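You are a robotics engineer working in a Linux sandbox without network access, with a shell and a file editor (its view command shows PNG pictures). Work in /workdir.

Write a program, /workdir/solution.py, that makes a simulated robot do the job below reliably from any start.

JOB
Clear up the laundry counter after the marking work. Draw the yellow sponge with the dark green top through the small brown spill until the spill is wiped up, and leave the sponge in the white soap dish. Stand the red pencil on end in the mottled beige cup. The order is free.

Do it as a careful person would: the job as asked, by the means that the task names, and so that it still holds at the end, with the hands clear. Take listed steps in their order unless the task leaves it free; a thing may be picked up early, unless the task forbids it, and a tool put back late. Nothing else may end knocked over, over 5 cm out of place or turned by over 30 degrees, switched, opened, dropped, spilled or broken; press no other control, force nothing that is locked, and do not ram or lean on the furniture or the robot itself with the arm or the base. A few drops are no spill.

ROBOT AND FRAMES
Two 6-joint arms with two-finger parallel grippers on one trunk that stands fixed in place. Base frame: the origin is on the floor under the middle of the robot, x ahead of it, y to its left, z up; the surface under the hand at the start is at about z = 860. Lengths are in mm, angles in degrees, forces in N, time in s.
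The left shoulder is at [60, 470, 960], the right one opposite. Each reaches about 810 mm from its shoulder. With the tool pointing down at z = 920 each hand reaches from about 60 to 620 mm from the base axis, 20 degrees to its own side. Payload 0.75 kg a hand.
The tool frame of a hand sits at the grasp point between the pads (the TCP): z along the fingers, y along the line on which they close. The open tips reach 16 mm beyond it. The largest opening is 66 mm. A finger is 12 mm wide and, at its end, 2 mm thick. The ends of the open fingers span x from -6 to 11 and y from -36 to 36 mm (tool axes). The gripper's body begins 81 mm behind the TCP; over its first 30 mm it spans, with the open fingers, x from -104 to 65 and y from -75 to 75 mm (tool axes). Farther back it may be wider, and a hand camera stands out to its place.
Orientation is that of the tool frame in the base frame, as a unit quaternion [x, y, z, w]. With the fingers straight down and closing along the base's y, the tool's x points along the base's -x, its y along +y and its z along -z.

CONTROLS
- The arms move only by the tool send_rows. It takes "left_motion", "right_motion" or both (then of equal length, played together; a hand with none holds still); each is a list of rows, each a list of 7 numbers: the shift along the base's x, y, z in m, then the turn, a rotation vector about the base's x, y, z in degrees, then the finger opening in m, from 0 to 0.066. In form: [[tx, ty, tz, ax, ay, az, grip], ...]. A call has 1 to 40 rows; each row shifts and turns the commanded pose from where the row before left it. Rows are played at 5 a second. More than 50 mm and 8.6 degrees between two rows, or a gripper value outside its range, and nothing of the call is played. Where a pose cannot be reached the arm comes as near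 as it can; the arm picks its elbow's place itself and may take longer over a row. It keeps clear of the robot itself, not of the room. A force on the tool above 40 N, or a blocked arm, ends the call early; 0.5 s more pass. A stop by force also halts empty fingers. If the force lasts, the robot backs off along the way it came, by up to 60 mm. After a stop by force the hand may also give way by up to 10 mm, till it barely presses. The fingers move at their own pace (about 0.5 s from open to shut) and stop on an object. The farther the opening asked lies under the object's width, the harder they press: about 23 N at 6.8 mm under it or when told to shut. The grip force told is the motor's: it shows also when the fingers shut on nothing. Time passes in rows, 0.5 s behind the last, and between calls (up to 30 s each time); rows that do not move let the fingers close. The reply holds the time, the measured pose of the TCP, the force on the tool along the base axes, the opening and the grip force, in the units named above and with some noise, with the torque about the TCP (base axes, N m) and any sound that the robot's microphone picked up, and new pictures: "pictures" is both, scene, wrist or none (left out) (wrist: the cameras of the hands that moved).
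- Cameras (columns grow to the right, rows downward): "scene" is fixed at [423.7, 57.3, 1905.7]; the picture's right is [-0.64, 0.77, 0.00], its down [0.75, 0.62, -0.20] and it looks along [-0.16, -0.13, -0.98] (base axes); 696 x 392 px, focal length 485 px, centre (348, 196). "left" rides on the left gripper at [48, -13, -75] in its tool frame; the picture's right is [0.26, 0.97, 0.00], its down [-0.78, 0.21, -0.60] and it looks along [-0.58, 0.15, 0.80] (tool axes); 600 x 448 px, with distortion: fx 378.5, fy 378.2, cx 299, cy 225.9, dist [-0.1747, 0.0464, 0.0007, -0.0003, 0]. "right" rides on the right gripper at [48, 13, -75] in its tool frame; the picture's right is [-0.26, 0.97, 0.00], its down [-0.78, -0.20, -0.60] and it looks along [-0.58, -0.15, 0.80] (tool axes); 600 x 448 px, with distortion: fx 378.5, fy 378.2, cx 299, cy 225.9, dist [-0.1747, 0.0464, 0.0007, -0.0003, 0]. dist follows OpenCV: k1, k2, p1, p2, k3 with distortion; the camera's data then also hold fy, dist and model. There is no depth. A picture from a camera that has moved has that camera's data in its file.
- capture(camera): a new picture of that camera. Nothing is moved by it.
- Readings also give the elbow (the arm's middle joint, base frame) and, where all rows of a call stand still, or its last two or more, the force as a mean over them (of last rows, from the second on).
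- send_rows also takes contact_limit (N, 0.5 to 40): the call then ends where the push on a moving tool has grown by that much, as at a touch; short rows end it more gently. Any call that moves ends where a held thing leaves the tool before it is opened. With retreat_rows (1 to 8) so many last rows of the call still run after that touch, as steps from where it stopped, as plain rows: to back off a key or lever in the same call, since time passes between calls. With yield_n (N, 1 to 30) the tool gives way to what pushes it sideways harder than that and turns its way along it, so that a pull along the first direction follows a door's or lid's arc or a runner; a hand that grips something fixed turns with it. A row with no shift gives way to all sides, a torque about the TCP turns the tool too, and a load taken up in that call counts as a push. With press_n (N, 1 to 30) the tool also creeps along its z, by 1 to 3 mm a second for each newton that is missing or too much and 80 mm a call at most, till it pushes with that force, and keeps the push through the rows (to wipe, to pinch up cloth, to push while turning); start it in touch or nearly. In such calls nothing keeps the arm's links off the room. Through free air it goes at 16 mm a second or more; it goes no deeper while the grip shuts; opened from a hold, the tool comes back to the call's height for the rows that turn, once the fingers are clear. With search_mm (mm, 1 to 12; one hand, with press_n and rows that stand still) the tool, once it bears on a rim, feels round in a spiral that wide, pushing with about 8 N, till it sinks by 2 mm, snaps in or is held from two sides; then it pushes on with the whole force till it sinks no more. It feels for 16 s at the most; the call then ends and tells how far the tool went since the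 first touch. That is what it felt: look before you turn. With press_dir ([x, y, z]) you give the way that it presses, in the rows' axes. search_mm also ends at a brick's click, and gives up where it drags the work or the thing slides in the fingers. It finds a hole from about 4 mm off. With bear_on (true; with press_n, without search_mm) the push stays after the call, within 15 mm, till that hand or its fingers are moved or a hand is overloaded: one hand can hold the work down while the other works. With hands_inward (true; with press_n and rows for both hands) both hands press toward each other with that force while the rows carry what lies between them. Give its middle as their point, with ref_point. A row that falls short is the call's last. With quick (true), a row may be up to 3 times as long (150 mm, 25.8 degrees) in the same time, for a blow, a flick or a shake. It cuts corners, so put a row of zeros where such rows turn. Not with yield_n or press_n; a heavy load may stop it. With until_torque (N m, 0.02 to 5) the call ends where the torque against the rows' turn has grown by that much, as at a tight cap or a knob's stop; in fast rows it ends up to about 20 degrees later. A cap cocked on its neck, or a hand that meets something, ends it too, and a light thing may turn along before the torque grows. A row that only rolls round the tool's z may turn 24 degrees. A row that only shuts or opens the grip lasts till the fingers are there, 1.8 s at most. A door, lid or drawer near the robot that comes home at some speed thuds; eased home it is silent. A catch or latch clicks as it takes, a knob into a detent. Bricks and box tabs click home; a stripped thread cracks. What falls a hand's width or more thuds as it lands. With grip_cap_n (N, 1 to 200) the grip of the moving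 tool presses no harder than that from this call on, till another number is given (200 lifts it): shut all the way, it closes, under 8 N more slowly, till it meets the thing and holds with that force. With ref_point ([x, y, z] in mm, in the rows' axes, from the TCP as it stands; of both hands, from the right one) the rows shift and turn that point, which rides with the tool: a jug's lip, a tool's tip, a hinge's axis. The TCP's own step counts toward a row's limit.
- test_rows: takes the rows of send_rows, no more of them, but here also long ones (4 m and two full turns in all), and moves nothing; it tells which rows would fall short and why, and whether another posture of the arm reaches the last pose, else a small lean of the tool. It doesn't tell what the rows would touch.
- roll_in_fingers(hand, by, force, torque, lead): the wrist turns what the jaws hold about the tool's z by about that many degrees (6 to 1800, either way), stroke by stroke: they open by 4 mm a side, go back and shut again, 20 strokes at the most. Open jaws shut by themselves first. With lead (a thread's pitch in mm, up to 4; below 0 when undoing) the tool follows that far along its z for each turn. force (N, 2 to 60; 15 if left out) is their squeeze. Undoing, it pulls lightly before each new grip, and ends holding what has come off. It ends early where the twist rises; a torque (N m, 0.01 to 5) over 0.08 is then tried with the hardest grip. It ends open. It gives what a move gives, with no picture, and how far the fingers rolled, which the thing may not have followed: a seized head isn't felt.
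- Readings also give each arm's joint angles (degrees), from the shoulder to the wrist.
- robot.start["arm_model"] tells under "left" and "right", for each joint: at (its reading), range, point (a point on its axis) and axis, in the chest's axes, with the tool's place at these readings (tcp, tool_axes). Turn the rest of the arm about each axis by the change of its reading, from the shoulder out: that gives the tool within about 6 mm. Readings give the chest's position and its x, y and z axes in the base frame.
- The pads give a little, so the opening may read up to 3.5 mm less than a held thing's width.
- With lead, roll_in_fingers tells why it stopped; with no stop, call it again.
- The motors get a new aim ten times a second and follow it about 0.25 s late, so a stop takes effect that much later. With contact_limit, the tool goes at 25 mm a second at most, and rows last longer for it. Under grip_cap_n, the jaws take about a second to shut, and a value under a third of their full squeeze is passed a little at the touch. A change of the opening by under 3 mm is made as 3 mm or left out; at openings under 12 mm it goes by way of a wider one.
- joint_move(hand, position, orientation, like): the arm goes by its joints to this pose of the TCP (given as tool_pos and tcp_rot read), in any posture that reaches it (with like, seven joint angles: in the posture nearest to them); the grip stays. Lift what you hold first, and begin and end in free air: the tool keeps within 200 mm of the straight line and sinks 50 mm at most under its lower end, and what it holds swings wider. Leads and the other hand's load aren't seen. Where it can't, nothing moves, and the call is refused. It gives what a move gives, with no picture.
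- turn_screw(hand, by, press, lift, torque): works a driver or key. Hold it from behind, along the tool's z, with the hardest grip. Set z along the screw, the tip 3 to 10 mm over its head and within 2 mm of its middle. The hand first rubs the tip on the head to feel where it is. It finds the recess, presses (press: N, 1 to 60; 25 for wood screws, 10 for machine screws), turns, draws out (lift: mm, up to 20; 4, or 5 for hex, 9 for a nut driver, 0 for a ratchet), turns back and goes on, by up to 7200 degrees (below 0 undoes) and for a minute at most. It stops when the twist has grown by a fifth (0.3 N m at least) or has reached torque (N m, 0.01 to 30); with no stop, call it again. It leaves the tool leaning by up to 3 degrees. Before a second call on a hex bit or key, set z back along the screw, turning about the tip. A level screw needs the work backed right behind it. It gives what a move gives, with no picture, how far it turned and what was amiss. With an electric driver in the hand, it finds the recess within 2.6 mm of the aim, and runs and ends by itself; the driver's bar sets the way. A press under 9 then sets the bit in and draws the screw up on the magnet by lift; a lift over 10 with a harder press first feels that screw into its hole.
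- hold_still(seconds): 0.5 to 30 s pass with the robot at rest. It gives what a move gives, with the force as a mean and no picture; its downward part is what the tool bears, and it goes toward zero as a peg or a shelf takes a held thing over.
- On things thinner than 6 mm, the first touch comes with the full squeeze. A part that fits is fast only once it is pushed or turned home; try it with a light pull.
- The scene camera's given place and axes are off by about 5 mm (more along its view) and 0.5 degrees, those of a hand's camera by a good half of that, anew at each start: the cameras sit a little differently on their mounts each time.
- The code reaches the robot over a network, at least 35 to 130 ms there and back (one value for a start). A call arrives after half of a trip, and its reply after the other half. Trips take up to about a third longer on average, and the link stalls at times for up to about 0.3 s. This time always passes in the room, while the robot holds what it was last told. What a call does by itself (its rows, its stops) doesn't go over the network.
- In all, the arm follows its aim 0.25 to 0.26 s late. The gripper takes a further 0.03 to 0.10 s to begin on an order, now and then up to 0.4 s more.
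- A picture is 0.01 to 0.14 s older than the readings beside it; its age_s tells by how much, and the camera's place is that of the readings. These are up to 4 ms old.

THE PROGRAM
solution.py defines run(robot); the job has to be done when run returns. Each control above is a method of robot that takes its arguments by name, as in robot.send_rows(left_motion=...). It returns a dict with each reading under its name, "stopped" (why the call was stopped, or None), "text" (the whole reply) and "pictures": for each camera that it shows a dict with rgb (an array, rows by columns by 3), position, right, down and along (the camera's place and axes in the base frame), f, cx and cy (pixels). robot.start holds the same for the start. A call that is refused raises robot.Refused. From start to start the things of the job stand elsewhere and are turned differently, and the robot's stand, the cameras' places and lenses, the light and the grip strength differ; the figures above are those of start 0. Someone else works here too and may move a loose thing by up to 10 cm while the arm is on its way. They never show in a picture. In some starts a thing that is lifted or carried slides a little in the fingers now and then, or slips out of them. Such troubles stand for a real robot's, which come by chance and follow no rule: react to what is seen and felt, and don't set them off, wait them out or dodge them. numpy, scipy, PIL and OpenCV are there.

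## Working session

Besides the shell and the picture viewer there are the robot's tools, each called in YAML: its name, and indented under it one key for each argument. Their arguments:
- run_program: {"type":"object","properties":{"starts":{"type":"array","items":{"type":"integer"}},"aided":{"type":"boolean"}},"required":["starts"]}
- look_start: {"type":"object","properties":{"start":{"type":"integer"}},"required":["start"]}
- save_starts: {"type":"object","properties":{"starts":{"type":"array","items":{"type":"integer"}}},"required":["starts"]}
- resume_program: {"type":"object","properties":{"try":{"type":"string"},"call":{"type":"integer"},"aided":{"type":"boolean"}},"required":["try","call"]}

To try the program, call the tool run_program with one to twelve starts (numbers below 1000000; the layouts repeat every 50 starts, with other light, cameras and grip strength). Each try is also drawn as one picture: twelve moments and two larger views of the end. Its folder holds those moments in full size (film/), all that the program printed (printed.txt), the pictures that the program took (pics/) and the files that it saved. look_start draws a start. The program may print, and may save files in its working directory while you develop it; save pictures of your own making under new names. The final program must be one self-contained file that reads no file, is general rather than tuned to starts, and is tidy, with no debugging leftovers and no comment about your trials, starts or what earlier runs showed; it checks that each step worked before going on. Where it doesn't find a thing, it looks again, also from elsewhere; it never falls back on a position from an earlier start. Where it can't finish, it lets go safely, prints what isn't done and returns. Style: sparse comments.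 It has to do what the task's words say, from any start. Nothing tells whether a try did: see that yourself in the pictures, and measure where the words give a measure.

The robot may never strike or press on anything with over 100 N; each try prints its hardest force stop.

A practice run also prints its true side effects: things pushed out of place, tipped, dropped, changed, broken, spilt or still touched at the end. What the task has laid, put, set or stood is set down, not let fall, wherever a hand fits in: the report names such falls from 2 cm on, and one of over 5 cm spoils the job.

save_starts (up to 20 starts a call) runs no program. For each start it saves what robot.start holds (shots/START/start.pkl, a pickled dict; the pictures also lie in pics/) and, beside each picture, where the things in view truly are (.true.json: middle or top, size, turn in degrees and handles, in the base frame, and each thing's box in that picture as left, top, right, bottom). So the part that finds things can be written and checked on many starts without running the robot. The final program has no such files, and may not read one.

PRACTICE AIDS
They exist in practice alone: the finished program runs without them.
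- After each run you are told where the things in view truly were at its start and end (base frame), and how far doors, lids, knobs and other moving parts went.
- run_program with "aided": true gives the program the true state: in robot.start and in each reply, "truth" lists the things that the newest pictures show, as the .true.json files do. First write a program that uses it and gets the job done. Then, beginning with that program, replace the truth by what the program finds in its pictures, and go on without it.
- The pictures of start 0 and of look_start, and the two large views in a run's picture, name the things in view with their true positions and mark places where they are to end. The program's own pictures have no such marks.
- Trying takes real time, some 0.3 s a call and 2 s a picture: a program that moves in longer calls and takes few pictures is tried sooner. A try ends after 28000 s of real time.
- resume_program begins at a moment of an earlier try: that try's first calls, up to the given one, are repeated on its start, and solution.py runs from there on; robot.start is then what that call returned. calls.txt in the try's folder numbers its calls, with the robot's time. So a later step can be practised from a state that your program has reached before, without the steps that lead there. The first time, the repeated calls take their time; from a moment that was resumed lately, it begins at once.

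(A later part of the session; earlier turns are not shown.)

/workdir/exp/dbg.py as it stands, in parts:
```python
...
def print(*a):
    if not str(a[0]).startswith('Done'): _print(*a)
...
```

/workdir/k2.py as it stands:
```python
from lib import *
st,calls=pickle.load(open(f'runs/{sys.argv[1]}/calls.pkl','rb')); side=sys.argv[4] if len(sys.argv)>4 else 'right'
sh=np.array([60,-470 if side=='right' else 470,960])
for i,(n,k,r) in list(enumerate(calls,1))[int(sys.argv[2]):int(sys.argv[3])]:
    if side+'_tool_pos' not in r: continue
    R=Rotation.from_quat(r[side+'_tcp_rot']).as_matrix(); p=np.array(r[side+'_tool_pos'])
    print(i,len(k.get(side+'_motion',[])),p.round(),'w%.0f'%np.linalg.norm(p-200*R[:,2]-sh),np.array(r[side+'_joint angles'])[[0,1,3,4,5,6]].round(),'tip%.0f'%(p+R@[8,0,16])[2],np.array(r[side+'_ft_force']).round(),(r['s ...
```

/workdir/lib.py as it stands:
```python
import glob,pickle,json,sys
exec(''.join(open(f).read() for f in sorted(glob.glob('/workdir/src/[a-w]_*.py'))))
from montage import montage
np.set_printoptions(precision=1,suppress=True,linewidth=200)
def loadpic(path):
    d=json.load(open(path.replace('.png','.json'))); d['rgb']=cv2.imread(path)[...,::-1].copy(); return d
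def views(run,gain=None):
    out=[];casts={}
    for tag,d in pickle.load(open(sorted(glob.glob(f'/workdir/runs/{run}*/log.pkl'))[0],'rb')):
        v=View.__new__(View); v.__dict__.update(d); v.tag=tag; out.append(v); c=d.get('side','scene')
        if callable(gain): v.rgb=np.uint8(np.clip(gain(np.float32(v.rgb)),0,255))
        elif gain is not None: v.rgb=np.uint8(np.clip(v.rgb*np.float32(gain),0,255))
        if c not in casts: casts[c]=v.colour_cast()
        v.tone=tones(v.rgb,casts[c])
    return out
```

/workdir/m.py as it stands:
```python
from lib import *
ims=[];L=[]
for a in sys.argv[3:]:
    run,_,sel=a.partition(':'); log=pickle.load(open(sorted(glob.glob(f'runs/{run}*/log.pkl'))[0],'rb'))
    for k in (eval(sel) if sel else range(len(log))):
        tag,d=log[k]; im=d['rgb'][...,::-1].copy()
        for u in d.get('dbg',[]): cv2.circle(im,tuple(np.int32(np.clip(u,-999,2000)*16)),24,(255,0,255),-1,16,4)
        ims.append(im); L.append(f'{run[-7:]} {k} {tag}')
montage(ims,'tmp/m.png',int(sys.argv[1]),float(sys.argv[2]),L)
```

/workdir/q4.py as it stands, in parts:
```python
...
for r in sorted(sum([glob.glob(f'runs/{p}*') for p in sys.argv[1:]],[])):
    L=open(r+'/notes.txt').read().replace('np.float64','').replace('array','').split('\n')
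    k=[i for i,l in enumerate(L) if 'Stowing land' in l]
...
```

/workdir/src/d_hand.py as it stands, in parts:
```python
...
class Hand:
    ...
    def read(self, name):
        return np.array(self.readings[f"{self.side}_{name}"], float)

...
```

run_program:
  starts: [101,124,53,55,58,59,61,62,64,66]

```text
start 101: the program ran to its end; ended at 197 s after 103 calls; force stops 0; side effects: none; picture: runs/044_start101/film.png
truly, at the start (base frame, mm): sponge middle [396.0, -84.0, 876.0]; soap dish middle [549.0, -108.0, 868.0], turned 129.0 degrees; eye pencil middle [455.0, 183.0, 864.0], turned -178.0 degrees; brush cup middle [536.0, 174.0, 905.0], turned 120.0 degrees; ultrasonic cleaner start button middle [571.0, 320.0, 909.0], slid to -0.0 (shut 0.0, open 4.0)
truly, at the end (base frame, mm): sponge middle [534.0, -112.0, 880.0]; soap dish middle [535.0, -111.0, 868.0], turned 139.0 degrees; eye pencil middle [516.0, 171.0, 930.0], turned -87.0 degrees; brush cup middle [536.0, 174.0, 905.0], turned 120.0 degrees; mixing cup middle [470.0, 600.0, 903.0], turned -90.0 degrees; green wiping cloth middle [462.0, -422.0, 863.0], its own corners [[363.0, -318.0, 863.0], [357.0, -516.0, 863.0], [556.0, -522.0, 864.0], [562.0, -325.0, 865.0]], 100% lying open; ultrasonic cleaner start button middle [571.0, 320.0, 909.0], slid to -0.0 (shut 0.0, open 4.0)
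truly, parts that move: ultrasonic cleaner start button slides from 0 (shut) to 4 (open) mm: -0 at the start, -0 to -0 on the way, -0 at the end; ultrasonic cleaner lid turns from 0 (shut) to 105 (open) degrees: -0 at the start, -0 to -0 on the way, -0 at the end; towel warmer door turns from 0 (shut) to 110 (open) degrees: 0 at the start, 0 to 0 on the way, 0 at the end; cleaning cupboard right door turns from 0 (shut) to 100 (open) degrees: 0 at the start, 0 to 0 on the way, 0 at the end; hand vacuum power button slides from 0 (shut) to 2 (open) mm: -0 at the start, -0 to -0 on the way, -0 at the end; battery charger spring contact slides from 0 (shut) to 4 (open) mm: -0 at the start, -0 to -0 on the way, -0 at the end; metal paste tube flip top turns from 0 (shut) to 150 (open) degrees: -0 at the start, -0 to -0 on the way, -0 at the end
calls 103

start 124: the program ran to its end; ended at 208 s after 118 calls; force stops 0; side effects: none; picture: runs/044_start124/film.png
truly, at the start (base frame, mm): sponge middle [386.0, -20.0, 876.0]; soap dish middle [667.0, -138.0, 868.0], turned -26.0 degrees; eye pencil middle [404.0, 133.0, 864.0], turned 148.0 degrees; brush cup middle [410.0, 253.0, 905.0], turned -22.0 degrees; ultrasonic cleaner start button middle [571.0, 320.0, 909.0], slid to -0.0 (shut 0.0, open 4.0); ultrasonic cleaner lid middle [658.0, 360.0, 984.0], turned to -0.0 degrees (shut 0.0, open 105.0)
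truly, at the end (base frame, mm): sponge middle [666.0, -137.0, 880.0]; soap dish middle [667.0, -138.0, 868.0], turned -26.0 degrees; eye pencil middle [413.0, 246.0, 923.0], turned -159.0 degrees; brush cup middle [410.0, 253.0, 905.0], turned -22.0 degrees; green wiping cloth middle [462.0, -422.0, 863.0], its own corners [[363.0, -318.0, 863.0], [357.0, -516.0, 863.0], [556.0, -522.0, 864.0], [562.0, -325.0, 865.0]], 100% lying open
truly, parts that move: ultrasonic cleaner start button slides from 0 (shut) to 4 (open) mm: -0 at the start, -0 to -0 on the way, -0 at the end; ultrasonic cleaner lid turns from 0 (shut) to 105 (open) degrees: -0 at the start, -0 to -0 on the way, -0 at the end; battery charger spring contact slides from 0 (shut) to 4 (open) mm: -0 at the start, -0 to -0 on the way, -0 at the end; cleaning cupboard right door turns from 0 (shut) to 100 (open) degrees: 0 at the start, 0 to 0 on the way, 0 at the end; hand vacuum power button slides from 0 (shut) to 2 (open) mm: -0 at the start, -0 to -0 on the way, -0 at the end
calls 118

start 53: the program ran to its end; ended at 202 s after 103 calls; force stops 0; side effects: none; picture: runs/044_start53/film.png
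truly, at the start (base frame, mm): sponge middle [391.0, -100.0, 876.0]; soap dish middle [529.0, -221.0, 868.0], turned -105.0 degrees; eye pencil middle [490.0, 125.0, 864.0], turned -97.0 degrees; brush cup middle [394.0, 211.0, 905.0], turned 16.0 degrees; ultrasonic cleaner start button middle [521.0, 320.0, 909.0], slid to -0.0 (shut 0.0, open 4.0); ultrasonic cleaner lid middle [608.0, 360.0, 984.0], turned to -0.0 degrees (shut 0.0, open 105.0); ultrasonic cleaner middle [592.0, 360.0, 920.0], turned -90.0 degrees; green wiping cloth middle [412.0, -422.0, 863.0], its own corners [[313.0, -318.0, 863.0], [307.0, -516.0, 863.0], [506.0, -522.0, 864.0], [512.0, -325.0, 865.0]], 100% lying open; battery charger middle [650.0, 100.0, 875.0], turned -90.0 degrees
truly, at the end (base frame, mm): sponge middle [528.0, -220.0, 880.0]; soap dish middle [529.0, -221.0, 868.0], turned -105.0 degrees; eye pencil middle [397.0, 193.0, 930.0], turned 28.0 degrees; brush cup middle [394.0, 211.0, 905.0], turned 16.0 degrees; mixing cup middle [420.0, 600.0, 903.0], turned -90.0 degrees; green wiping cloth middle [412.0, -422.0, 863.0], its own corners [[313.0, -318.0, 863.0], [307.0, -516.0, 863.0], [506.0, -522.0, 864.0], [512.0, -325.0, 865.0]], 100% lying open; ultrasonic cleaner start button middle [521.0, 320.0, 909.0], slid to -0.0 (shut 0.0, open 4.0); towel warmer door middle [577.0, -661.0, 1059.0], turned to 0.0 degrees (shut 0.0, open 110.0); ultrasonic cleaner lid middle [608.0, 360.0, 984.0], turned to -0.0 degrees (shut 0.0, open 105.0); ultrasonic cleaner middle [592.0, 360.0, 920.0], turned -90.0 degrees
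truly, parts that move: ultrasonic cleaner start button slides from 0 (shut) to 4 (open) mm: -0 at the start, -0 to -0 on the way, -0 at the end; ultrasonic cleaner lid turns from 0 (shut) to 105 (open) degrees: -0 at the start, -0 to -0 on the way, -0 at the end; towel warmer door turns from 0 (shut) to 110 (open) degrees: 0 at the start, 0 to 0 on the way, 0 at the end; hand vacuum power button slides from 0 (shut) to 2 (open) mm: -0 at the start, -0 to -0 on the way, -0 at the end; cleaning cupboard right door turns from 0 (shut) to 100 (open) degrees: 0 at the start, 0 to 0 on the way, 0 at the end; battery charger spring contact slides from 0 (shut) to 4 (open) mm: -0 at the start, -0 to -0 on the way, -0 at the end
calls 103

start 55: the program ran to its end; ended at 201 s after 106 calls; force stops 0; side effects: none; picture: runs/044_start55/film.png
truly, at the start (base frame, mm): sponge middle [410.0, -4.0, 876.0]; soap dish middle [548.0, -257.0, 868.0], turned 157.0 degrees; eye pencil middle [381.0, 158.0, 864.0], turned -113.0 degrees; brush cup middle [565.0, 187.0, 905.0], turned 49.0 degrees; ultrasonic cleaner start button middle [571.0, 320.0, 909.0], slid to -0.0 (shut 0.0, open 4.0); ultrasonic cleaner lid middle [658.0, 360.0, 984.0], turned to -0.0 degrees (shut 0.0, open 105.0)
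truly, at the end (base frame, mm): sponge middle [548.0, -259.0, 880.0]; soap dish middle [548.0, -257.0, 868.0], turned 157.0 degrees; eye pencil middle [550.0, 200.0, 931.0], turned -94.0 degrees; brush cup middle [565.0, 187.0, 905.0], turned 50.0 degrees; mixing cup middle [470.0, 600.0, 903.0], turned -90.0 degrees; green wiping cloth middle [462.0, -422.0, 863.0], its own corners [[363.0, -318.0, 863.0], [357.0, -516.0, 863.0], [556.0, -522.0, 864.0], [562.0, -325.0, 865.0]], 100% lying open; ultrasonic cleaner start button middle [571.0, 320.0, 909.0], slid to -0.0 (shut 0.0, open 4.0)
truly, parts that move: ultrasonic cleaner start button slides from 0 (shut) to 4 (open) mm: -0 at the start, -0 to -0 on the way, -0 at the end; ultrasonic cleaner lid turns from 0 (shut) to 105 (open) degrees: -0 at the start, -0 to -0 on the way, -0 at the end; towel warmer door turns from 0 (shut) to 110 (open) degrees: 0 at the start, 0 to 0 on the way, 0 at the end; battery charger spring contact slides from 0 (shut) to 4 (open) mm: -0 at the start, -0 to -0 on the way, -0 at the end; hand vacuum power button slides from 0 (shut) to 2 (open) mm: -0 at the start, -0 to -0 on the way, -0 at the end
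calls 106

start 58: the program ran to its end; ended at 212 s after 117 calls; force stops 0; side effects: none; picture: runs/044_start58/film.png
truly, at the start (base frame, mm): sponge middle [511.0, -101.0, 876.0]; soap dish middle [602.0, -253.0, 868.0], turned 15.0 degrees; eye pencil middle [434.0, 99.0, 864.0], turned 88.0 degrees; brush cup middle [380.0, 189.0, 905.0], turned 35.0 degrees; ultrasonic cleaner start button middle [521.0, 320.0, 909.0], slid to -0.0 (shut 0.0, open 4.0); green wiping cloth middle [412.0, -422.0, 863.0], its own corners [[313.0, -318.0, 863.0], [307.0, -516.0, 863.0], [506.0, -522.0, 864.0], [512.0, -325.0, 865.0]], 100% lying open
truly, at the end (base frame, mm): sponge middle [601.0, -255.0, 880.0]; soap dish middle [602.0, -253.0, 868.0], turned 15.0 degrees; eye pencil middle [382.0, 180.0, 925.0], turned 8.0 degrees; brush cup middle [380.0, 189.0, 905.0], turned 35.0 degrees; mixing cup middle [420.0, 600.0, 903.0], turned -90.0 degrees; green wiping cloth middle [412.0, -422.0, 863.0], its own corners [[313.0, -318.0, 863.0], [307.0, -516.0, 863.0], [506.0, -522.0, 864.0], [512.0, -325.0, 865.0]], 100% lying open; ultrasonic cleaner start button middle [521.0, 320.0, 909.0], slid to -0.0 (shut 0.0, open 4.0); towel warmer door middle [577.0, -661.0, 1059.0], turned to 0.0 degrees (shut 0.0, open 110.0); ultrasonic cleaner lid middle [608.0, 360.0, 984.0], turned to -0.0 degrees (shut 0.0, open 105.0)
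truly, parts that move: ultrasonic cleaner start button slides from 0 (shut) to 4 (open) mm: -0 at the start, -0 to -0 on the way, -0 at the end; ultrasonic cleaner lid turns from 0 (shut) to 105 (open) degrees: -0 at the start, -0 to -0 on the way, -0 at the end; towel warmer door turns from 0 (shut) to 110 (open) degrees: 0 at the start, 0 to 0 on the way, 0 at the end; hand vacuum power button slides from 0 (shut) to 2 (open) mm: -0 at the start, -0 to -0 on the way, -0 at the end; battery charger spring contact slides from 0 (shut) to 4 (open) mm: -0 at the start, -0 to -0 on the way, -0 at the end
calls 117

start 59: the program ran to its end; ended at 199 s after 105 calls; force stops 0; side effects: none; picture: runs/044_start59/film.png
truly, at the start (base frame, mm): sponge middle [384.0, -139.0, 876.0]; soap dish middle [604.0, -171.0, 868.0], turned 60.0 degrees; eye pencil middle [325.0, 64.0, 864.0], turned -4.0 degrees; brush cup middle [334.0, 213.0, 905.0], turned 112.0 degrees; green wiping cloth middle [412.0, -372.0, 863.0], its own corners [[313.0, -268.0, 863.0], [307.0, -466.0, 863.0], [506.0, -472.0, 864.0], [512.0, -275.0, 865.0]], 100% lying open
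truly, at the end (base frame, mm): sponge middle [605.0, -171.0, 880.0]; soap dish middle [604.0, -171.0, 868.0], turned 60.0 degrees; eye pencil middle [334.0, 214.0, 933.0], turned -7.0 degrees; brush cup middle [334.0, 213.0, 905.0], turned 113.0 degrees; green wiping cloth middle [412.0, -372.0, 863.0], its own corners [[313.0, -268.0, 863.0], [307.0, -466.0, 863.0], [506.0, -472.0, 864.0], [512.0, -275.0, 865.0]], 100% lying open; towel warmer door middle [577.0, -611.0, 1059.0], turned to 0.0 degrees (shut 0.0, open 110.0); ultrasonic cleaner middle [592.0, 410.0, 920.0], turned -90.0 degrees
truly, parts that move: ultrasonic cleaner lid turns from 0 (shut) to 105 (open) degrees: -0 at the start, -0 to -0 on the way, -0 at the end; ultrasonic cleaner start button slides from 0 (shut) to 4 (open) mm: -0 at the start, -0 to -0 on the way, -0 at the end; towel warmer door turns from 0 (shut) to 110 (open) degrees: 0 at the start, 0 to 0 on the way, 0 at the end; hand vacuum power button slides from 0 (shut) to 2 (open) mm: -0 at the start, -0 to -0 on the way, -0 at the end; battery charger spring contact slides from 0 (shut) to 4 (open) mm: -0 at the start, -0 to -0 on the way, -0 at the end; cleaning cupboard right door turns from 0 (shut) to 100 (open) degrees: 0 at the start, 0 to 0 on the way, 0 at the end
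calls 105

start 61: the program ran to its end; ended at 197 s after 104 calls; force stops 0; side effects: none; picture: runs/044_start61/film.png
truly, at the start (base frame, mm): sponge middle [523.0, -86.0, 876.0]; soap dish middle [589.0, -214.0, 868.0], turned -24.0 degrees; eye pencil middle [433.0, 217.0, 864.0], turned 172.0 degrees; brush cup middle [499.0, 197.0, 905.0], turned 5.0 degrees; ultrasonic cleaner start button middle [571.0, 320.0, 909.0], slid to -0.0 (shut 0.0, open 4.0); ultrasonic cleaner lid middle [658.0, 360.0, 984.0], turned to -0.0 degrees (shut 0.0, open 105.0); ultrasonic cleaner middle [642.0, 360.0, 920.0], turned -90.0 degrees
truly, at the end (base frame, mm): sponge middle [588.0, -215.0, 880.0]; soap dish middle [589.0, -214.0, 868.0], turned -24.0 degrees; eye pencil middle [510.0, 201.0, 933.0], turned 36.0 degrees; brush cup middle [499.0, 197.0, 905.0], turned 5.0 degrees; green wiping cloth middle [462.0, -422.0, 863.0], its own corners [[363.0, -318.0, 863.0], [357.0, -516.0, 863.0], [556.0, -522.0, 864.0], [562.0, -325.0, 865.0]], 100% lying open; mixing cup middle [470.0, 600.0, 903.0], turned -90.0 degrees; ultrasonic cleaner start button middle [571.0, 320.0, 909.0], slid to -0.0 (shut 0.0, open 4.0); towel warmer door middle [627.0, -661.0, 1059.0], turned to 0.0 degrees (shut 0.0, open 110.0)
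truly, parts that move: ultrasonic cleaner start button slides from 0 (shut) to 4 (open) mm: -0 at the start, -0 to -0 on the way, -0 at the end; ultrasonic cleaner lid turns from 0 (shut) to 105 (open) degrees: -0 at the start, -0 to -0 on the way, -0 at the end; towel warmer door turns from 0 (shut) to 110 (open) degrees: 0 at the start, 0 to 0 on the way, 0 at the end; hand vacuum power button slides from 0 (shut) to 2 (open) mm: -0 at the start, -0 to -0 on the way, -0 at the end; battery charger spring contact slides from 0 (shut) to 4 (open) mm: -0 at the start, -0 to -0 on the way, -0 at the end
calls 104

start 62: the program ran to its end; ended at 200 s after 101 calls; force stops 0; side effects: none; picture: runs/044_start62/film.png
truly, at the start (base frame, mm): sponge middle [378.0, -141.0, 876.0]; soap dish middle [595.0, -360.0, 868.0], turned -141.0 degrees; eye pencil middle [353.0, 46.0, 864.0], turned 22.0 degrees; brush cup middle [367.0, 225.0, 905.0], turned -106.0 degrees; ultrasonic cleaner start button middle [521.0, 270.0, 909.0], slid to -0.0 (shut 0.0, open 4.0); green wiping cloth middle [412.0, -472.0, 863.0], its own corners [[313.0, -368.0, 863.0], [307.0, -566.0, 863.0], [506.0, -572.0, 864.0], [512.0, -375.0, 865.0]], 100% lying open; ultrasonic cleaner lid middle [608.0, 310.0, 984.0], turned to -0.0 degrees (shut 0.0, open 105.0)
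truly, at the end (base frame, mm): sponge middle [594.0, -359.0, 880.0]; soap dish middle [595.0, -360.0, 868.0], turned -141.0 degrees; eye pencil middle [363.0, 207.0, 930.0], turned 7.0 degrees; brush cup middle [367.0, 225.0, 905.0], turned -106.0 degrees; mixing cup middle [420.0, 550.0, 903.0], turned -90.0 degrees; green wiping cloth middle [412.0, -472.0, 863.0], its own corners [[313.0, -368.0, 863.0], [307.0, -566.0, 863.0], [506.0, -572.0, 864.0], [512.0, -375.0, 865.0]], 100% lying open; ultrasonic cleaner start button middle [521.0, 270.0, 909.0], slid to -0.0 (shut 0.0, open 4.0); towel warmer door middle [577.0, -711.0, 1059.0], turned to 0.0 degrees (shut 0.0, open 110.0); ultrasonic cleaner lid middle [608.0, 310.0, 984.0], turned to -0.0 degrees (shut 0.0, open 105.0)
truly, parts that move: ultrasonic cleaner start button slides from 0 (shut) to 4 (open) mm: -0 at the start, -0 to -0 on the way, -0 at the end; ultrasonic cleaner lid turns from 0 (shut) to 105 (open) degrees: -0 at the start, -0 to -0 on the way, -0 at the end; towel warmer door turns from 0 (shut) to 110 (open) degrees: 0 at the start, 0 to 0 on the way, 0 at the end; hand vacuum power button slides from 0 (shut) to 2 (open) mm: -0 at the start, -0 to -0 on the way, -0 at the end; battery charger spring contact slides from 0 (shut) to 4 (open) mm: -0 at the start, -0 to -0 on the way, -0 at the end; laundry chest top drawer slides from 0 (shut) to 420 (open) mm: 0 at the start, 0 to 0 on the way, 0 at the end
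calls 101

start 64: the program ran to its end; ended at 198 s after 109 calls; force stops 0; side effects: none; picture: runs/044_start64/film.png
truly, at the start (base frame, mm): sponge middle [335.0, -81.0, 876.0]; soap dish middle [464.0, -96.0, 868.0], turned -10.0 degrees; eye pencil middle [344.0, 193.0, 864.0], turned -61.0 degrees; brush cup middle [505.0, 179.0, 905.0], turned -130.0 degrees; ultrasonic cleaner start button middle [521.0, 320.0, 909.0], slid to -0.0 (shut 0.0, open 4.0); ultrasonic cleaner lid middle [608.0, 360.0, 984.0], turned to -0.0 degrees (shut 0.0, open 105.0); ultrasonic cleaner middle [592.0, 360.0, 920.0], turned -90.0 degrees; battery charger middle [650.0, 100.0, 875.0], turned -90.0 degrees
truly, at the end (base frame, mm): sponge middle [466.0, -97.0, 880.0]; soap dish middle [464.0, -96.0, 868.0], turned -10.0 degrees; eye pencil middle [512.0, 181.0, 923.0], turned -139.0 degrees; brush cup middle [505.0, 179.0, 905.0], turned -130.0 degrees; mixing cup middle [420.0, 600.0, 903.0], turned -90.0 degrees; green wiping cloth middle [412.0, -422.0, 863.0], its own corners [[313.0, -318.0, 863.0], [307.0, -516.0, 863.0], [506.0, -522.0, 864.0], [512.0, -325.0, 865.0]], 100% lying open; ultrasonic cleaner start button middle [521.0, 320.0, 909.0], slid to -0.0 (shut 0.0, open 4.0); towel warmer door middle [577.0, -661.0, 1059.0], turned to 0.0 degrees (shut 0.0, open 110.0); ultrasonic cleaner lid middle [608.0, 360.0, 984.0], turned to -0.0 degrees (shut 0.0, open 105.0)
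truly, parts that move: ultrasonic cleaner start button slides from 0 (shut) to 4 (open) mm: -0 at the start, -0 to -0 on the way, -0 at the end; ultrasonic cleaner lid turns from 0 (shut) to 105 (open) degrees: -0 at the start, -0 to -0 on the way, -0 at the end; towel warmer door turns from 0 (shut) to 110 (open) degrees: 0 at the start, 0 to 0 on the way, 0 at the end; battery charger spring contact slides from 0 (shut) to 4 (open) mm: -0 at the start, -0 to -0 on the way, -0 at the end; hand vacuum power button slides from 0 (shut) to 2 (open) mm: -0 at the start, -0 to -0 on the way, -0 at the end
calls 109

start 66: the program ran to its end; ended at 382 s after 192 calls; force stops 0; side effects: none; picture: runs/044_start66/film.png
truly, at the start (base frame, mm): sponge middle [384.0, -56.0, 876.0]; soap dish middle [573.0, -92.0, 868.0], turned 155.0 degrees; eye pencil middle [379.0, 67.0, 864.0], turned -107.0 degrees; brush cup middle [446.0, 364.0, 905.0], turned -145.0 degrees; ultrasonic cleaner start button middle [571.0, 370.0, 909.0], slid to -0.0 (shut 0.0, open 4.0); green wiping cloth middle [462.0, -372.0, 863.0], its own corners [[363.0, -268.0, 863.0], [357.0, -466.0, 863.0], [556.0, -472.0, 864.0], [562.0, -275.0, 865.0]], 100% lying open; ultrasonic cleaner lid middle [658.0, 410.0, 984.0], turned to -0.0 degrees (shut 0.0, open 105.0)
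truly, at the end (base frame, mm): sponge middle [701.0, -132.0, 876.0]; soap dish middle [557.0, -84.0, 868.0], turned 153.0 degrees; eye pencil middle [450.0, 357.0, 923.0], turned -138.0 degrees; brush cup middle [446.0, 364.0, 905.0], turned -145.0 degrees; green wiping cloth middle [462.0, -372.0, 863.0], its own corners [[363.0, -268.0, 863.0], [357.0, -466.0, 863.0], [556.0, -472.0, 864.0], [562.0, -275.0, 865.0]], 100% lying open; ultrasonic cleaner start button middle [571.0, 370.0, 909.0], slid to -0.0 (shut 0.0, open 4.0); towel warmer door middle [627.0, -611.0, 1059.0], turned to 0.0 degrees (shut 0.0, open 110.0)
truly, parts that move: ultrasonic cleaner start button slides from 0 (shut) to 4 (open) mm: -0 at the start, -0 to -0 on the way, -0 at the end; ultrasonic cleaner lid turns from 0 (shut) to 105 (open) degrees: -0 at the start, -0 to -0 on the way, -0 at the end; towel warmer door turns from 0 (shut) to 110 (open) degrees: 0 at the start, 0 to 0 on the way, 0 at the end; hand vacuum power button slides from 0 (shut) to 2 (open) mm: -0 at the start, -0 to -0 on the way, -0 at the end; cleaning cupboard right door turns from 0 (shut) to 100 (open) degrees: 0 at the start, 0 to 0 on the way, 0 at the end; battery charger spring contact slides from 0 (shut) to 4 (open) mm: -0 at the start, -0 to -0 on the way, -0 at the end; sensor soap dispenser switch turns from -11 (shut) to 11 (open) degrees: -11 at the start, -11 to -11 on the way, -11 at the end
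  * rim 3.3 [-1.  0.]
  * nudge
Trouble: the sponge does not lie in the dish.
Trouble: the sponge is not where it was.
Trouble: the sponge is not where it was.
Trouble: the sponge is not where it was.
Trouble: the sponge is out of reach.
Trouble: the sponge is out of reach.
Not done: leaving the sponge in the soap dish.
calls 192
```

```bash
cd /workdir; awk '/Stowing run/{f=1} f' runs/044_start66/notes.txt | sed 's/np.float64//g; s/array//g' | cut -c1-150 | head -90
```

```text
>> Stowing run call 46
17 call 48 sight/glance/vantage right [467.2 -79.  979.7] [-24.  18.] 65.5 0.0
     fit_dish {'yaw': (155.74), 'score': (0.77), 'centre': ([573.9, -92.5, 869.4]), 'tilt': ([-0.1,  0.2,  0. ])}
18 call 50 g/run/sight right [543.  -85.2 923.7] [-23.  50.] 65.5 0.2
     close_dish shift [-0.8  7.5 -8.1] [ 1.4  0.9 -0.8] 1.0
19 call 52 g/run/sight right [545.3 -87.3 926.8] [-25.  50.] 65.5 0.1
     close_dish shift [-0.9  0.2 -0.6] [-0.  -0.2  0.1] 0.95
>> Sponge take call 52
20 call 54 sight/glance/vantage right [ 420.6 -102.9  985.1] [-242.   12.] 65.5 0.0
     fit_sponge {'yaw': (123.59), 'score': (1.0), 'centre': ([394.6, -39.5, 904. ]), 'tilt': ([ 1.6, -1.9, -0. ])}
21 call 56 g/take/sight right [414.9 -55.6 926.7] [-237.   48.] 65.5 0.1
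     close_sponge shift [-6.2 -8.3  5.4] [ 2.  -0.3 -2.6] 0.81
22 call 58 g/take/sight right [424.9 -56.3 928.5] [-238.   48.] 65.5 0.2
     close_sponge shift [ 1.6  0.1 -0.6] [ 0.6 -0.3  0.4] 0.91
23 call 70 take/measure/look right [418.4 -37.5 930.2] [-238.   48.] 53.3 2.9
     fit_held None
24 call 73 run/measure/look right [ 567.5 -101.5  936.6] [-25.  50.] 53.3 2.8
     fit_held None
25 call 74 scene
>> Stowing land call 74
26 call 77 g/land/look right [567.2 -98.2 920.8] [-25.  50.] 53.3 3.0
27 call 81 g/land/look right [568.5 -99.5 906.5] [-25.  50.] 53.3 3.0
     pushed_up 3.3 [-1.  0.  0.]
28 call 84 g/land/look right [570.2 -99.8 921.9] [-25.  50.] 53.3 3.1
29 call 88 g/land/look right [ 571.9 -100.   908.4] [-25.  50.] 53.3 3.2
     pushed_up 0.0 [0. 0. 0.]
>> Sponge let_go call 88
30 call 91 run/g/let_go right [573.3 -96.7 958.2] [-24.  52.] 65.9 0.0
>> Stowing seat call 91
31 call 93 run/g/seat right [465.5 -75.  990.5] [-25.  19.] 65.9 0.0
     fit_sponge {'yaw': (155.37), 'score': (1.0), 'centre': ([ 580.8, -101.7,  905. ]), 'tilt': ([-15. ,  -1.8,  -0.9])}
>> Stowing nudge call 93
32 call 102 run/g/seat right [466.9 -78.2 989.7] [-23.  19.] 65.5 0.2
     fit_sponge {'yaw': (61.86), 'score': (0.81), 'centre': ([ 697.4, -155. ,  849.4]), 'tilt': ([-8. , -4.9,  0.3])}
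TROUBLE the sponge does not lie in the dish
>> Sponge recover call 102
33 call 107 scene
>> Stowing done call 107
   done -> False
>> Stowing run call 107
>> Stowing uncover call 107
>> Sponge take call 107
34 call 109 sight/glance/vantage right [ 529.9 -129.3  975.3] [-11.  20.] 65.5 0.0
     fit_sponge {'yaw': (70.57), 'score': (0.75), 'centre': ([ 633.2, -110.2,  889.5]), 'tilt': ([ 3.7, -0.3,  0. ])}
35 call 111 g/take/sight right [ 633.3 -146.5  931.6] [71. 51.] 65.9 0.4
     close_sponge None
TROUBLE the sponge is not where it was
>> Sponge recover call 111
36 call 116 scene
>> Stowing done call 116
   done -> False
>> Stowing run call 116
>> Stowing uncover call 116
>> Sponge take call 116
37 call 118 sight/glance/vantage right [ 543.8 -122.4  969.7] [-17.  22.] 65.5 0.2
     fit_sponge {'yaw': (63.34), 'score': (0.8), 'centre': ([ 646.6, -107.4,  891.8]), 'tilt': ([0.2, 0.1, 0. ])}
38 call 120 g/take/sight right [ 640.5 -140.9  931.2] [64. 51.] 65.9 0.1
     close_sponge shift [-23.4 -10.   20.1] [  6.1   7.3 -13.4] 0.51
39 call 122 g/take/sight right [ 644.9 -156.9  934.2] [50. 48.] 65.5 0.1
     close_sponge None
TROUBLE the sponge is not where it was
>> Sponge recover call 122
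40 call 127 scene
>> Stowing done call 127
   done -> False
>> Stowing run call 127
>> Stowing uncover call 127
>> Sponge take call 127
41 call 129 sight/glance/vantage right [ 541.1 -125.9  971. ] [-17.  23.] 65.5 0.1
     fit_sponge {'yaw': (62.78), 'score': (0.83), 'centre': ([ 661.7, -113.7,  877.8]), 'tilt': ([-3.5, -4.9,  0. ])}
42 call 131 g/take/sight right [ 645.3 -141.3  929.4] [64. 54.] 65.1 0.1
     close_sponge None
TROUBLE the sponge is not where it was
>> Sponge recover call 131
43 call 136 scene
>> Stowing done call 136
   done -> False
>> Stowing run call 136
>> Stowing uncover call 136
44 call 138 sight/glance/vantage right [456.5 -66.8 981.9] [-24.  15.] 65.5 0.1
     fit_dish {'yaw': (154.17), 'score': (0.8), 'centre': ([551.9, -77.8, 869.3]), 'tilt': ([ 2.5,  3.2, -0. ])}
45 call 140 g/run/sight right [529.1 -71.8 927. ] [-25.  51.] 65.5 0.0
     close_dish shift [-2.7  7.9 -7.5] [ 1.2  1.  -0.9] 1.0
46 call 142 g/run/sight right [528.6 -78.7 925. ] [-27.  51.] 65.5 0.2
     close_dish shift [ 0.3  0.3 -0.5] [ 0.1  0.1 -0.1] 0.95
>> Sponge take call 142
47 call 144 sight/glance/vantage right [ 598.  -132.4  981.8] [-11.  28.] 65.5 0.1
     fit_sponge {'yaw': (169.64), 'score': (1.0), 'centre': ([ 708.2, -130.4,  901.8]), 'tilt': ([ 1.5, -1.6,  0. ])}
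TROUBLE the sponge is out of reach
>> Sponge recover call 144
```

View /workdir/runs/044_start66/film.png

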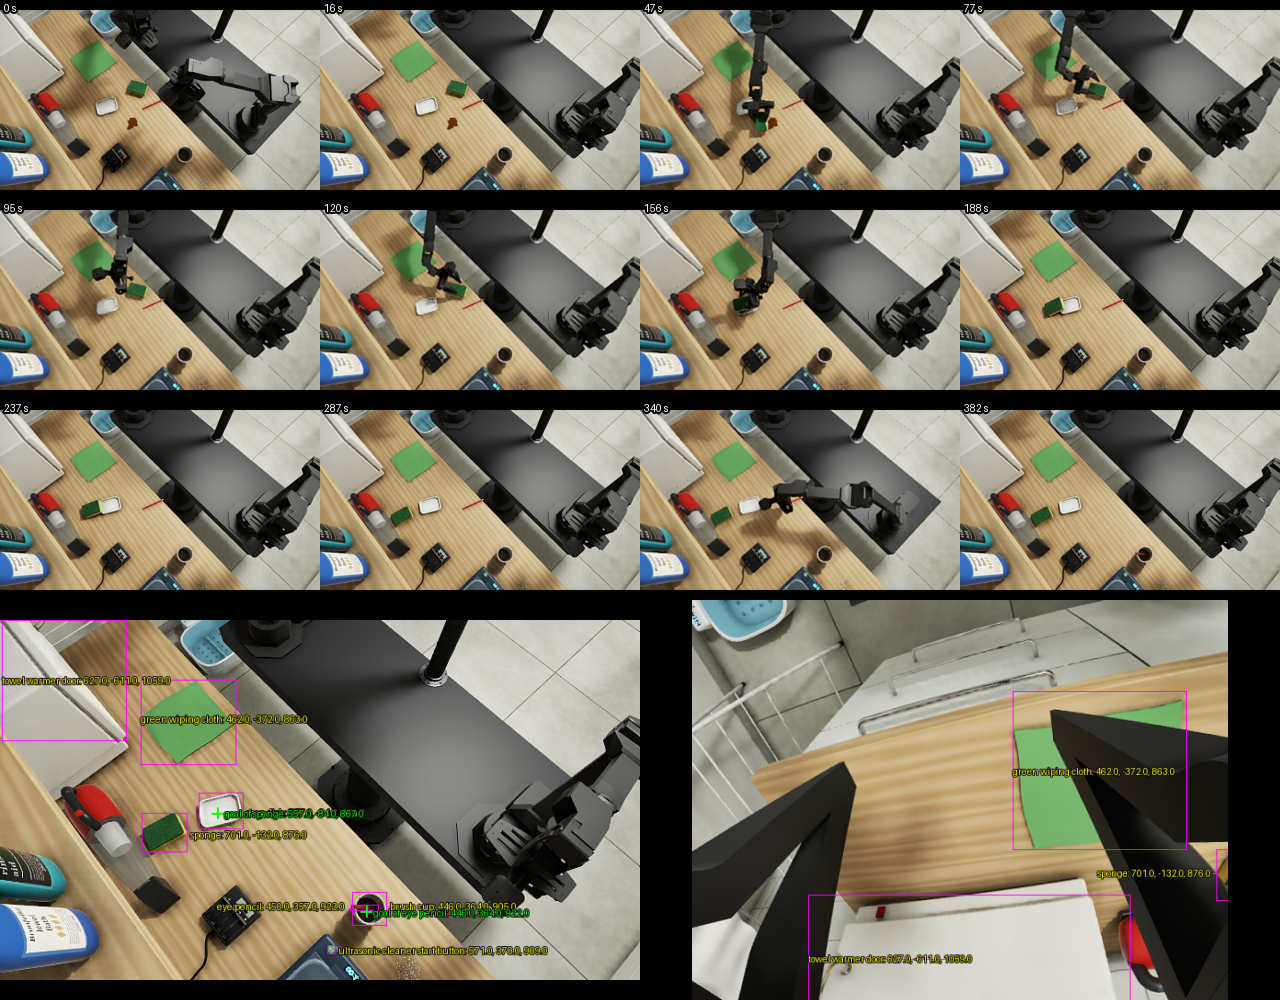

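```bash
cd /workdir && python m.py 4 0.6 "044_start66:[19,23,26,27,28,29,30,31,32,34,35,38]"; python k2.py 044_start66 84 102
```

```text
85 4 [ 570. -102.  898.] w569 [ 48.  51.  51. -48.  67.  91.] tip882 [1. 3. 5.] 
86 1 [ 571. -102.  895.] w569 [ 48.  52.  51. -49.  67.  91.] tip879 [-11. -14.   1.] 
87 1 [ 572. -100.  900.] w571 [ 48.  52.  50. -48.  67.  91.] tip883 [-18. -21.  -0.] 
88 1 [ 572. -100.  900.] w571 [ 48.  52.  50. -48.  67.  91.] tip883 [-17. -20.  -1.] 
89 3 [572. -99. 901.] w572 [ 48.  52.  50. -48.  68.  90.] tip884 [-18. -21.  -0.] 
90 10 [573. -97. 949.] w572 [ 49.  48.  49. -49.  68.  90.] tip933 [ 9.  9. -4.] 
91 1 [573. -97. 950.] w573 [ 49.  48.  49. -49.  68.  90.] tip933 [ 8. 10. -4.] 
92 7 [466. -75. 992.] w561 [ 48.  34.  56. -11.  76.  76.] tip974 [18. 19.  4.] 
93 1 [466. -75. 991.] w560 [ 48.  33.  56. -11.  76.  76.] tip974 [17. 20.  4.] 
94 19 [ 650. -148.  927.] w574 [ 22.  49.  48.  32.  52. -58.] tip910 [-16.  -6.   2.] 
95 2 [ 656. -147.  909.] w575 [ 22.  51.  48.  31.  50. -58.] tip892 [-20.  -8.   8.] 
96 1 [ 657. -145.  904.] w579 [ 22.  52.  46.  30.  52. -58.] tip887 [-21.  -9.   9.] 
97 1 [ 656. -145.  902.] w578 [ 22.  52.  46.  30.  51. -57.] tip885 [11.  2. 16.] 
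98 10 [ 630. -139.  914.] w569 [ 24.  48.  51.  28.  53. -53.] tip896 [25.  8.  2.] 
99 7 [ 646. -143.  932.] w568 [ 22.  47.  52.  32.  49. -58.] tip915 [28. 12. -1.] 
100 2 [ 647. -144.  936.] w568 [ 22.  46.  52.  32.  49. -58.] tip918 [28. 12.  1.] 
101 18 [467. -78. 990.] w567 [ 48.  36.  52. -12.  80.  73.] tip972 [ 0.  0. -7.] 
102 1 [467. -78. 990.] w567 [ 48.  36.  52. -12.  80.  73.] tip973 [ 1. -0. -7.] 
```

View /workdir/tmp/m.png

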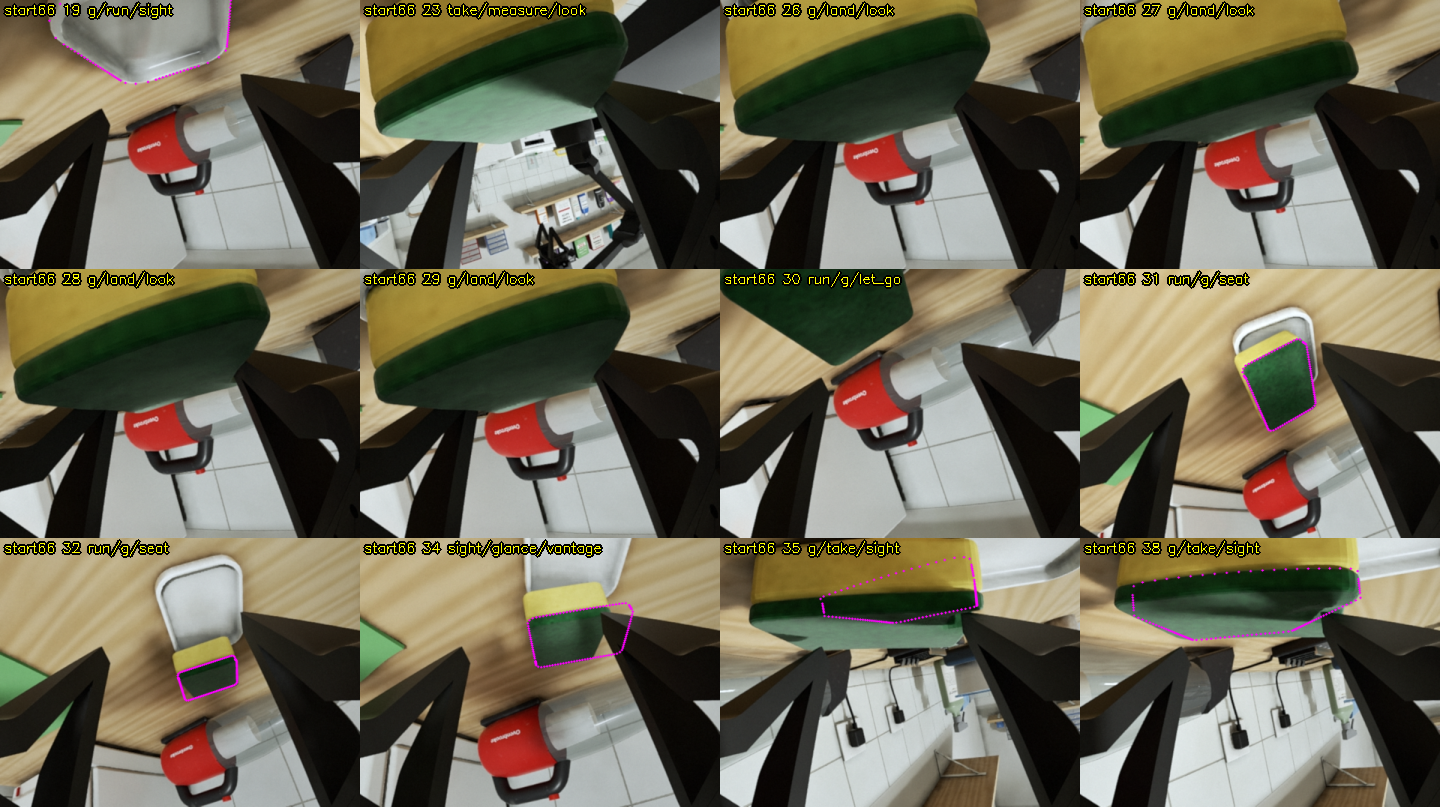

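```bash
cd /workdir && cat > r8.py <<'E'
import glob,re,sys,numpy as np
num=lambda s:[float(x) for x in re.findall(r'-?\d+\.?\d*',s.replace('float64',''))]
rows=[]
for r in sorted(glob.glob('runs/0[3-9]*/notes.txt')):
    if int(r[5:8])<int(sys.argv[1]) or int(r[5:8]) in(36,40): continue
    L=open(r).read().split('\n')
    for i,l in enumerate(L):
        if l.startswith('>> Stowing land'):
            g=[x for x in L[:i] if 'take/measure' in x][-1]; pitch=num(g.split(']')[1])[1]
            d=[j for j in range(i) if 'fit_dish' in L[j]][-1]; dn=num(L[d]); dy=dn[0]; dc=np.array(dn[2:4])
            held=[x for x in L[:i] if 'fit_held' in x][-1]; held=num(held)[:1]+num(held)[4:5] if 'None' not in held else None
            e=next((j for j in range(i,len(L)) if 'Stowing done' in L[j]),len(L))
            ups=[num(x) for x in L[i:e] if 'pushed_up' in x]; st=[num(x) for x in L[i:e] if 'fit_sponge {' in x]
            hp=[x for x in L[i:e] if 'land/look' in x][-1]; hy,hpitch=num(hp.split(']')[1])[:2]
            if not st: continue
            s=st[0]; u=np.array([np.cos(np.radians(hy)),np.sin(np.radians(hy))]); v=np.array([-u[1],u[0]]); t=np.array(s[5:7])
            off=np.array(s[2:4])-dc
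            rows.append((round(pitch/8)*8,r[5:-10],hpitch-pitch,np.round([off@u,off@v,s[4]-896]),np.round([t@u,t@v]),held,[(x[0],x[1],x[2]) for x in ups if x[0]>=3],len(st)-1))
for x in sorted(rows,key=lambda x:x[0]):
    if x[0]>=40 or x[-1] or x[-2]: print(*x)
for p in (24,32,40,48): R=[x for x in rows if x[0]==p]; print(p,len(R),'rim',sum(bool(x[-2]) for x in R),'nudged',sum(x[-1]>0 for x in R))
E
python r8.py 30
```

```text
24 035_start23 -1.0 [ 7. -7.  6.] [-14.   1.] [0.8, -1.5] [] 1
24 035_start30 0.0 [  5. -11.   8.] [-15.  -7.] [-0.8, -0.5] [] 3
32 039_start1 1.0 [ 4. -8. -0.] [15.  1.] [-0.1, -0.4] [] 5
32 039_start4 1.0 [5. 4. 2.] [15.  0.] [-1.1, -2.1] [(3.2, -0.9, -0.4), (3.1, 0.0, 1.0)] 1
40 035_start22 3.0 [-3.  1. -2.] [1. 0.] [0.8, -0.7] [] 0
40 035_start28 0.0 [-2.  1.  0.] [-0.  1.] [0.3, -0.9] [] 0
40 035_start33 1.0 [ 6. -0. -4.] [ 1. -0.] None [] 0
40 042_start75 2.0 [ 2.  2. -1.] [1. 0.] [1.6, -2.4] [] 0
40 042_start87 1.0 [ 5.  3. -2.] [-0. -0.] [2.5, -1.9] [] 0
40 043_start74 17.0 [ 0. -1. -4.] [ 1. -1.] [1.2, 0.5] [] 0
48 034_start24 9.0 [ 1. -3. -3.] [ 0. -1.] None [] 0
48 042_start52 5.0 [ 3.  1. -3.] [-0. -1.] None [] 0
48 044_start66 2.0 [10. -5.  9.] [-13.  -8.] None [(3.3, -1.0, 0.0)] 1
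24 10 rim 0 nudged 2
32 34 rim 1 nudged 2
40 6 rim 0 nudged 0
48 3 rim 1 nudged 1
```

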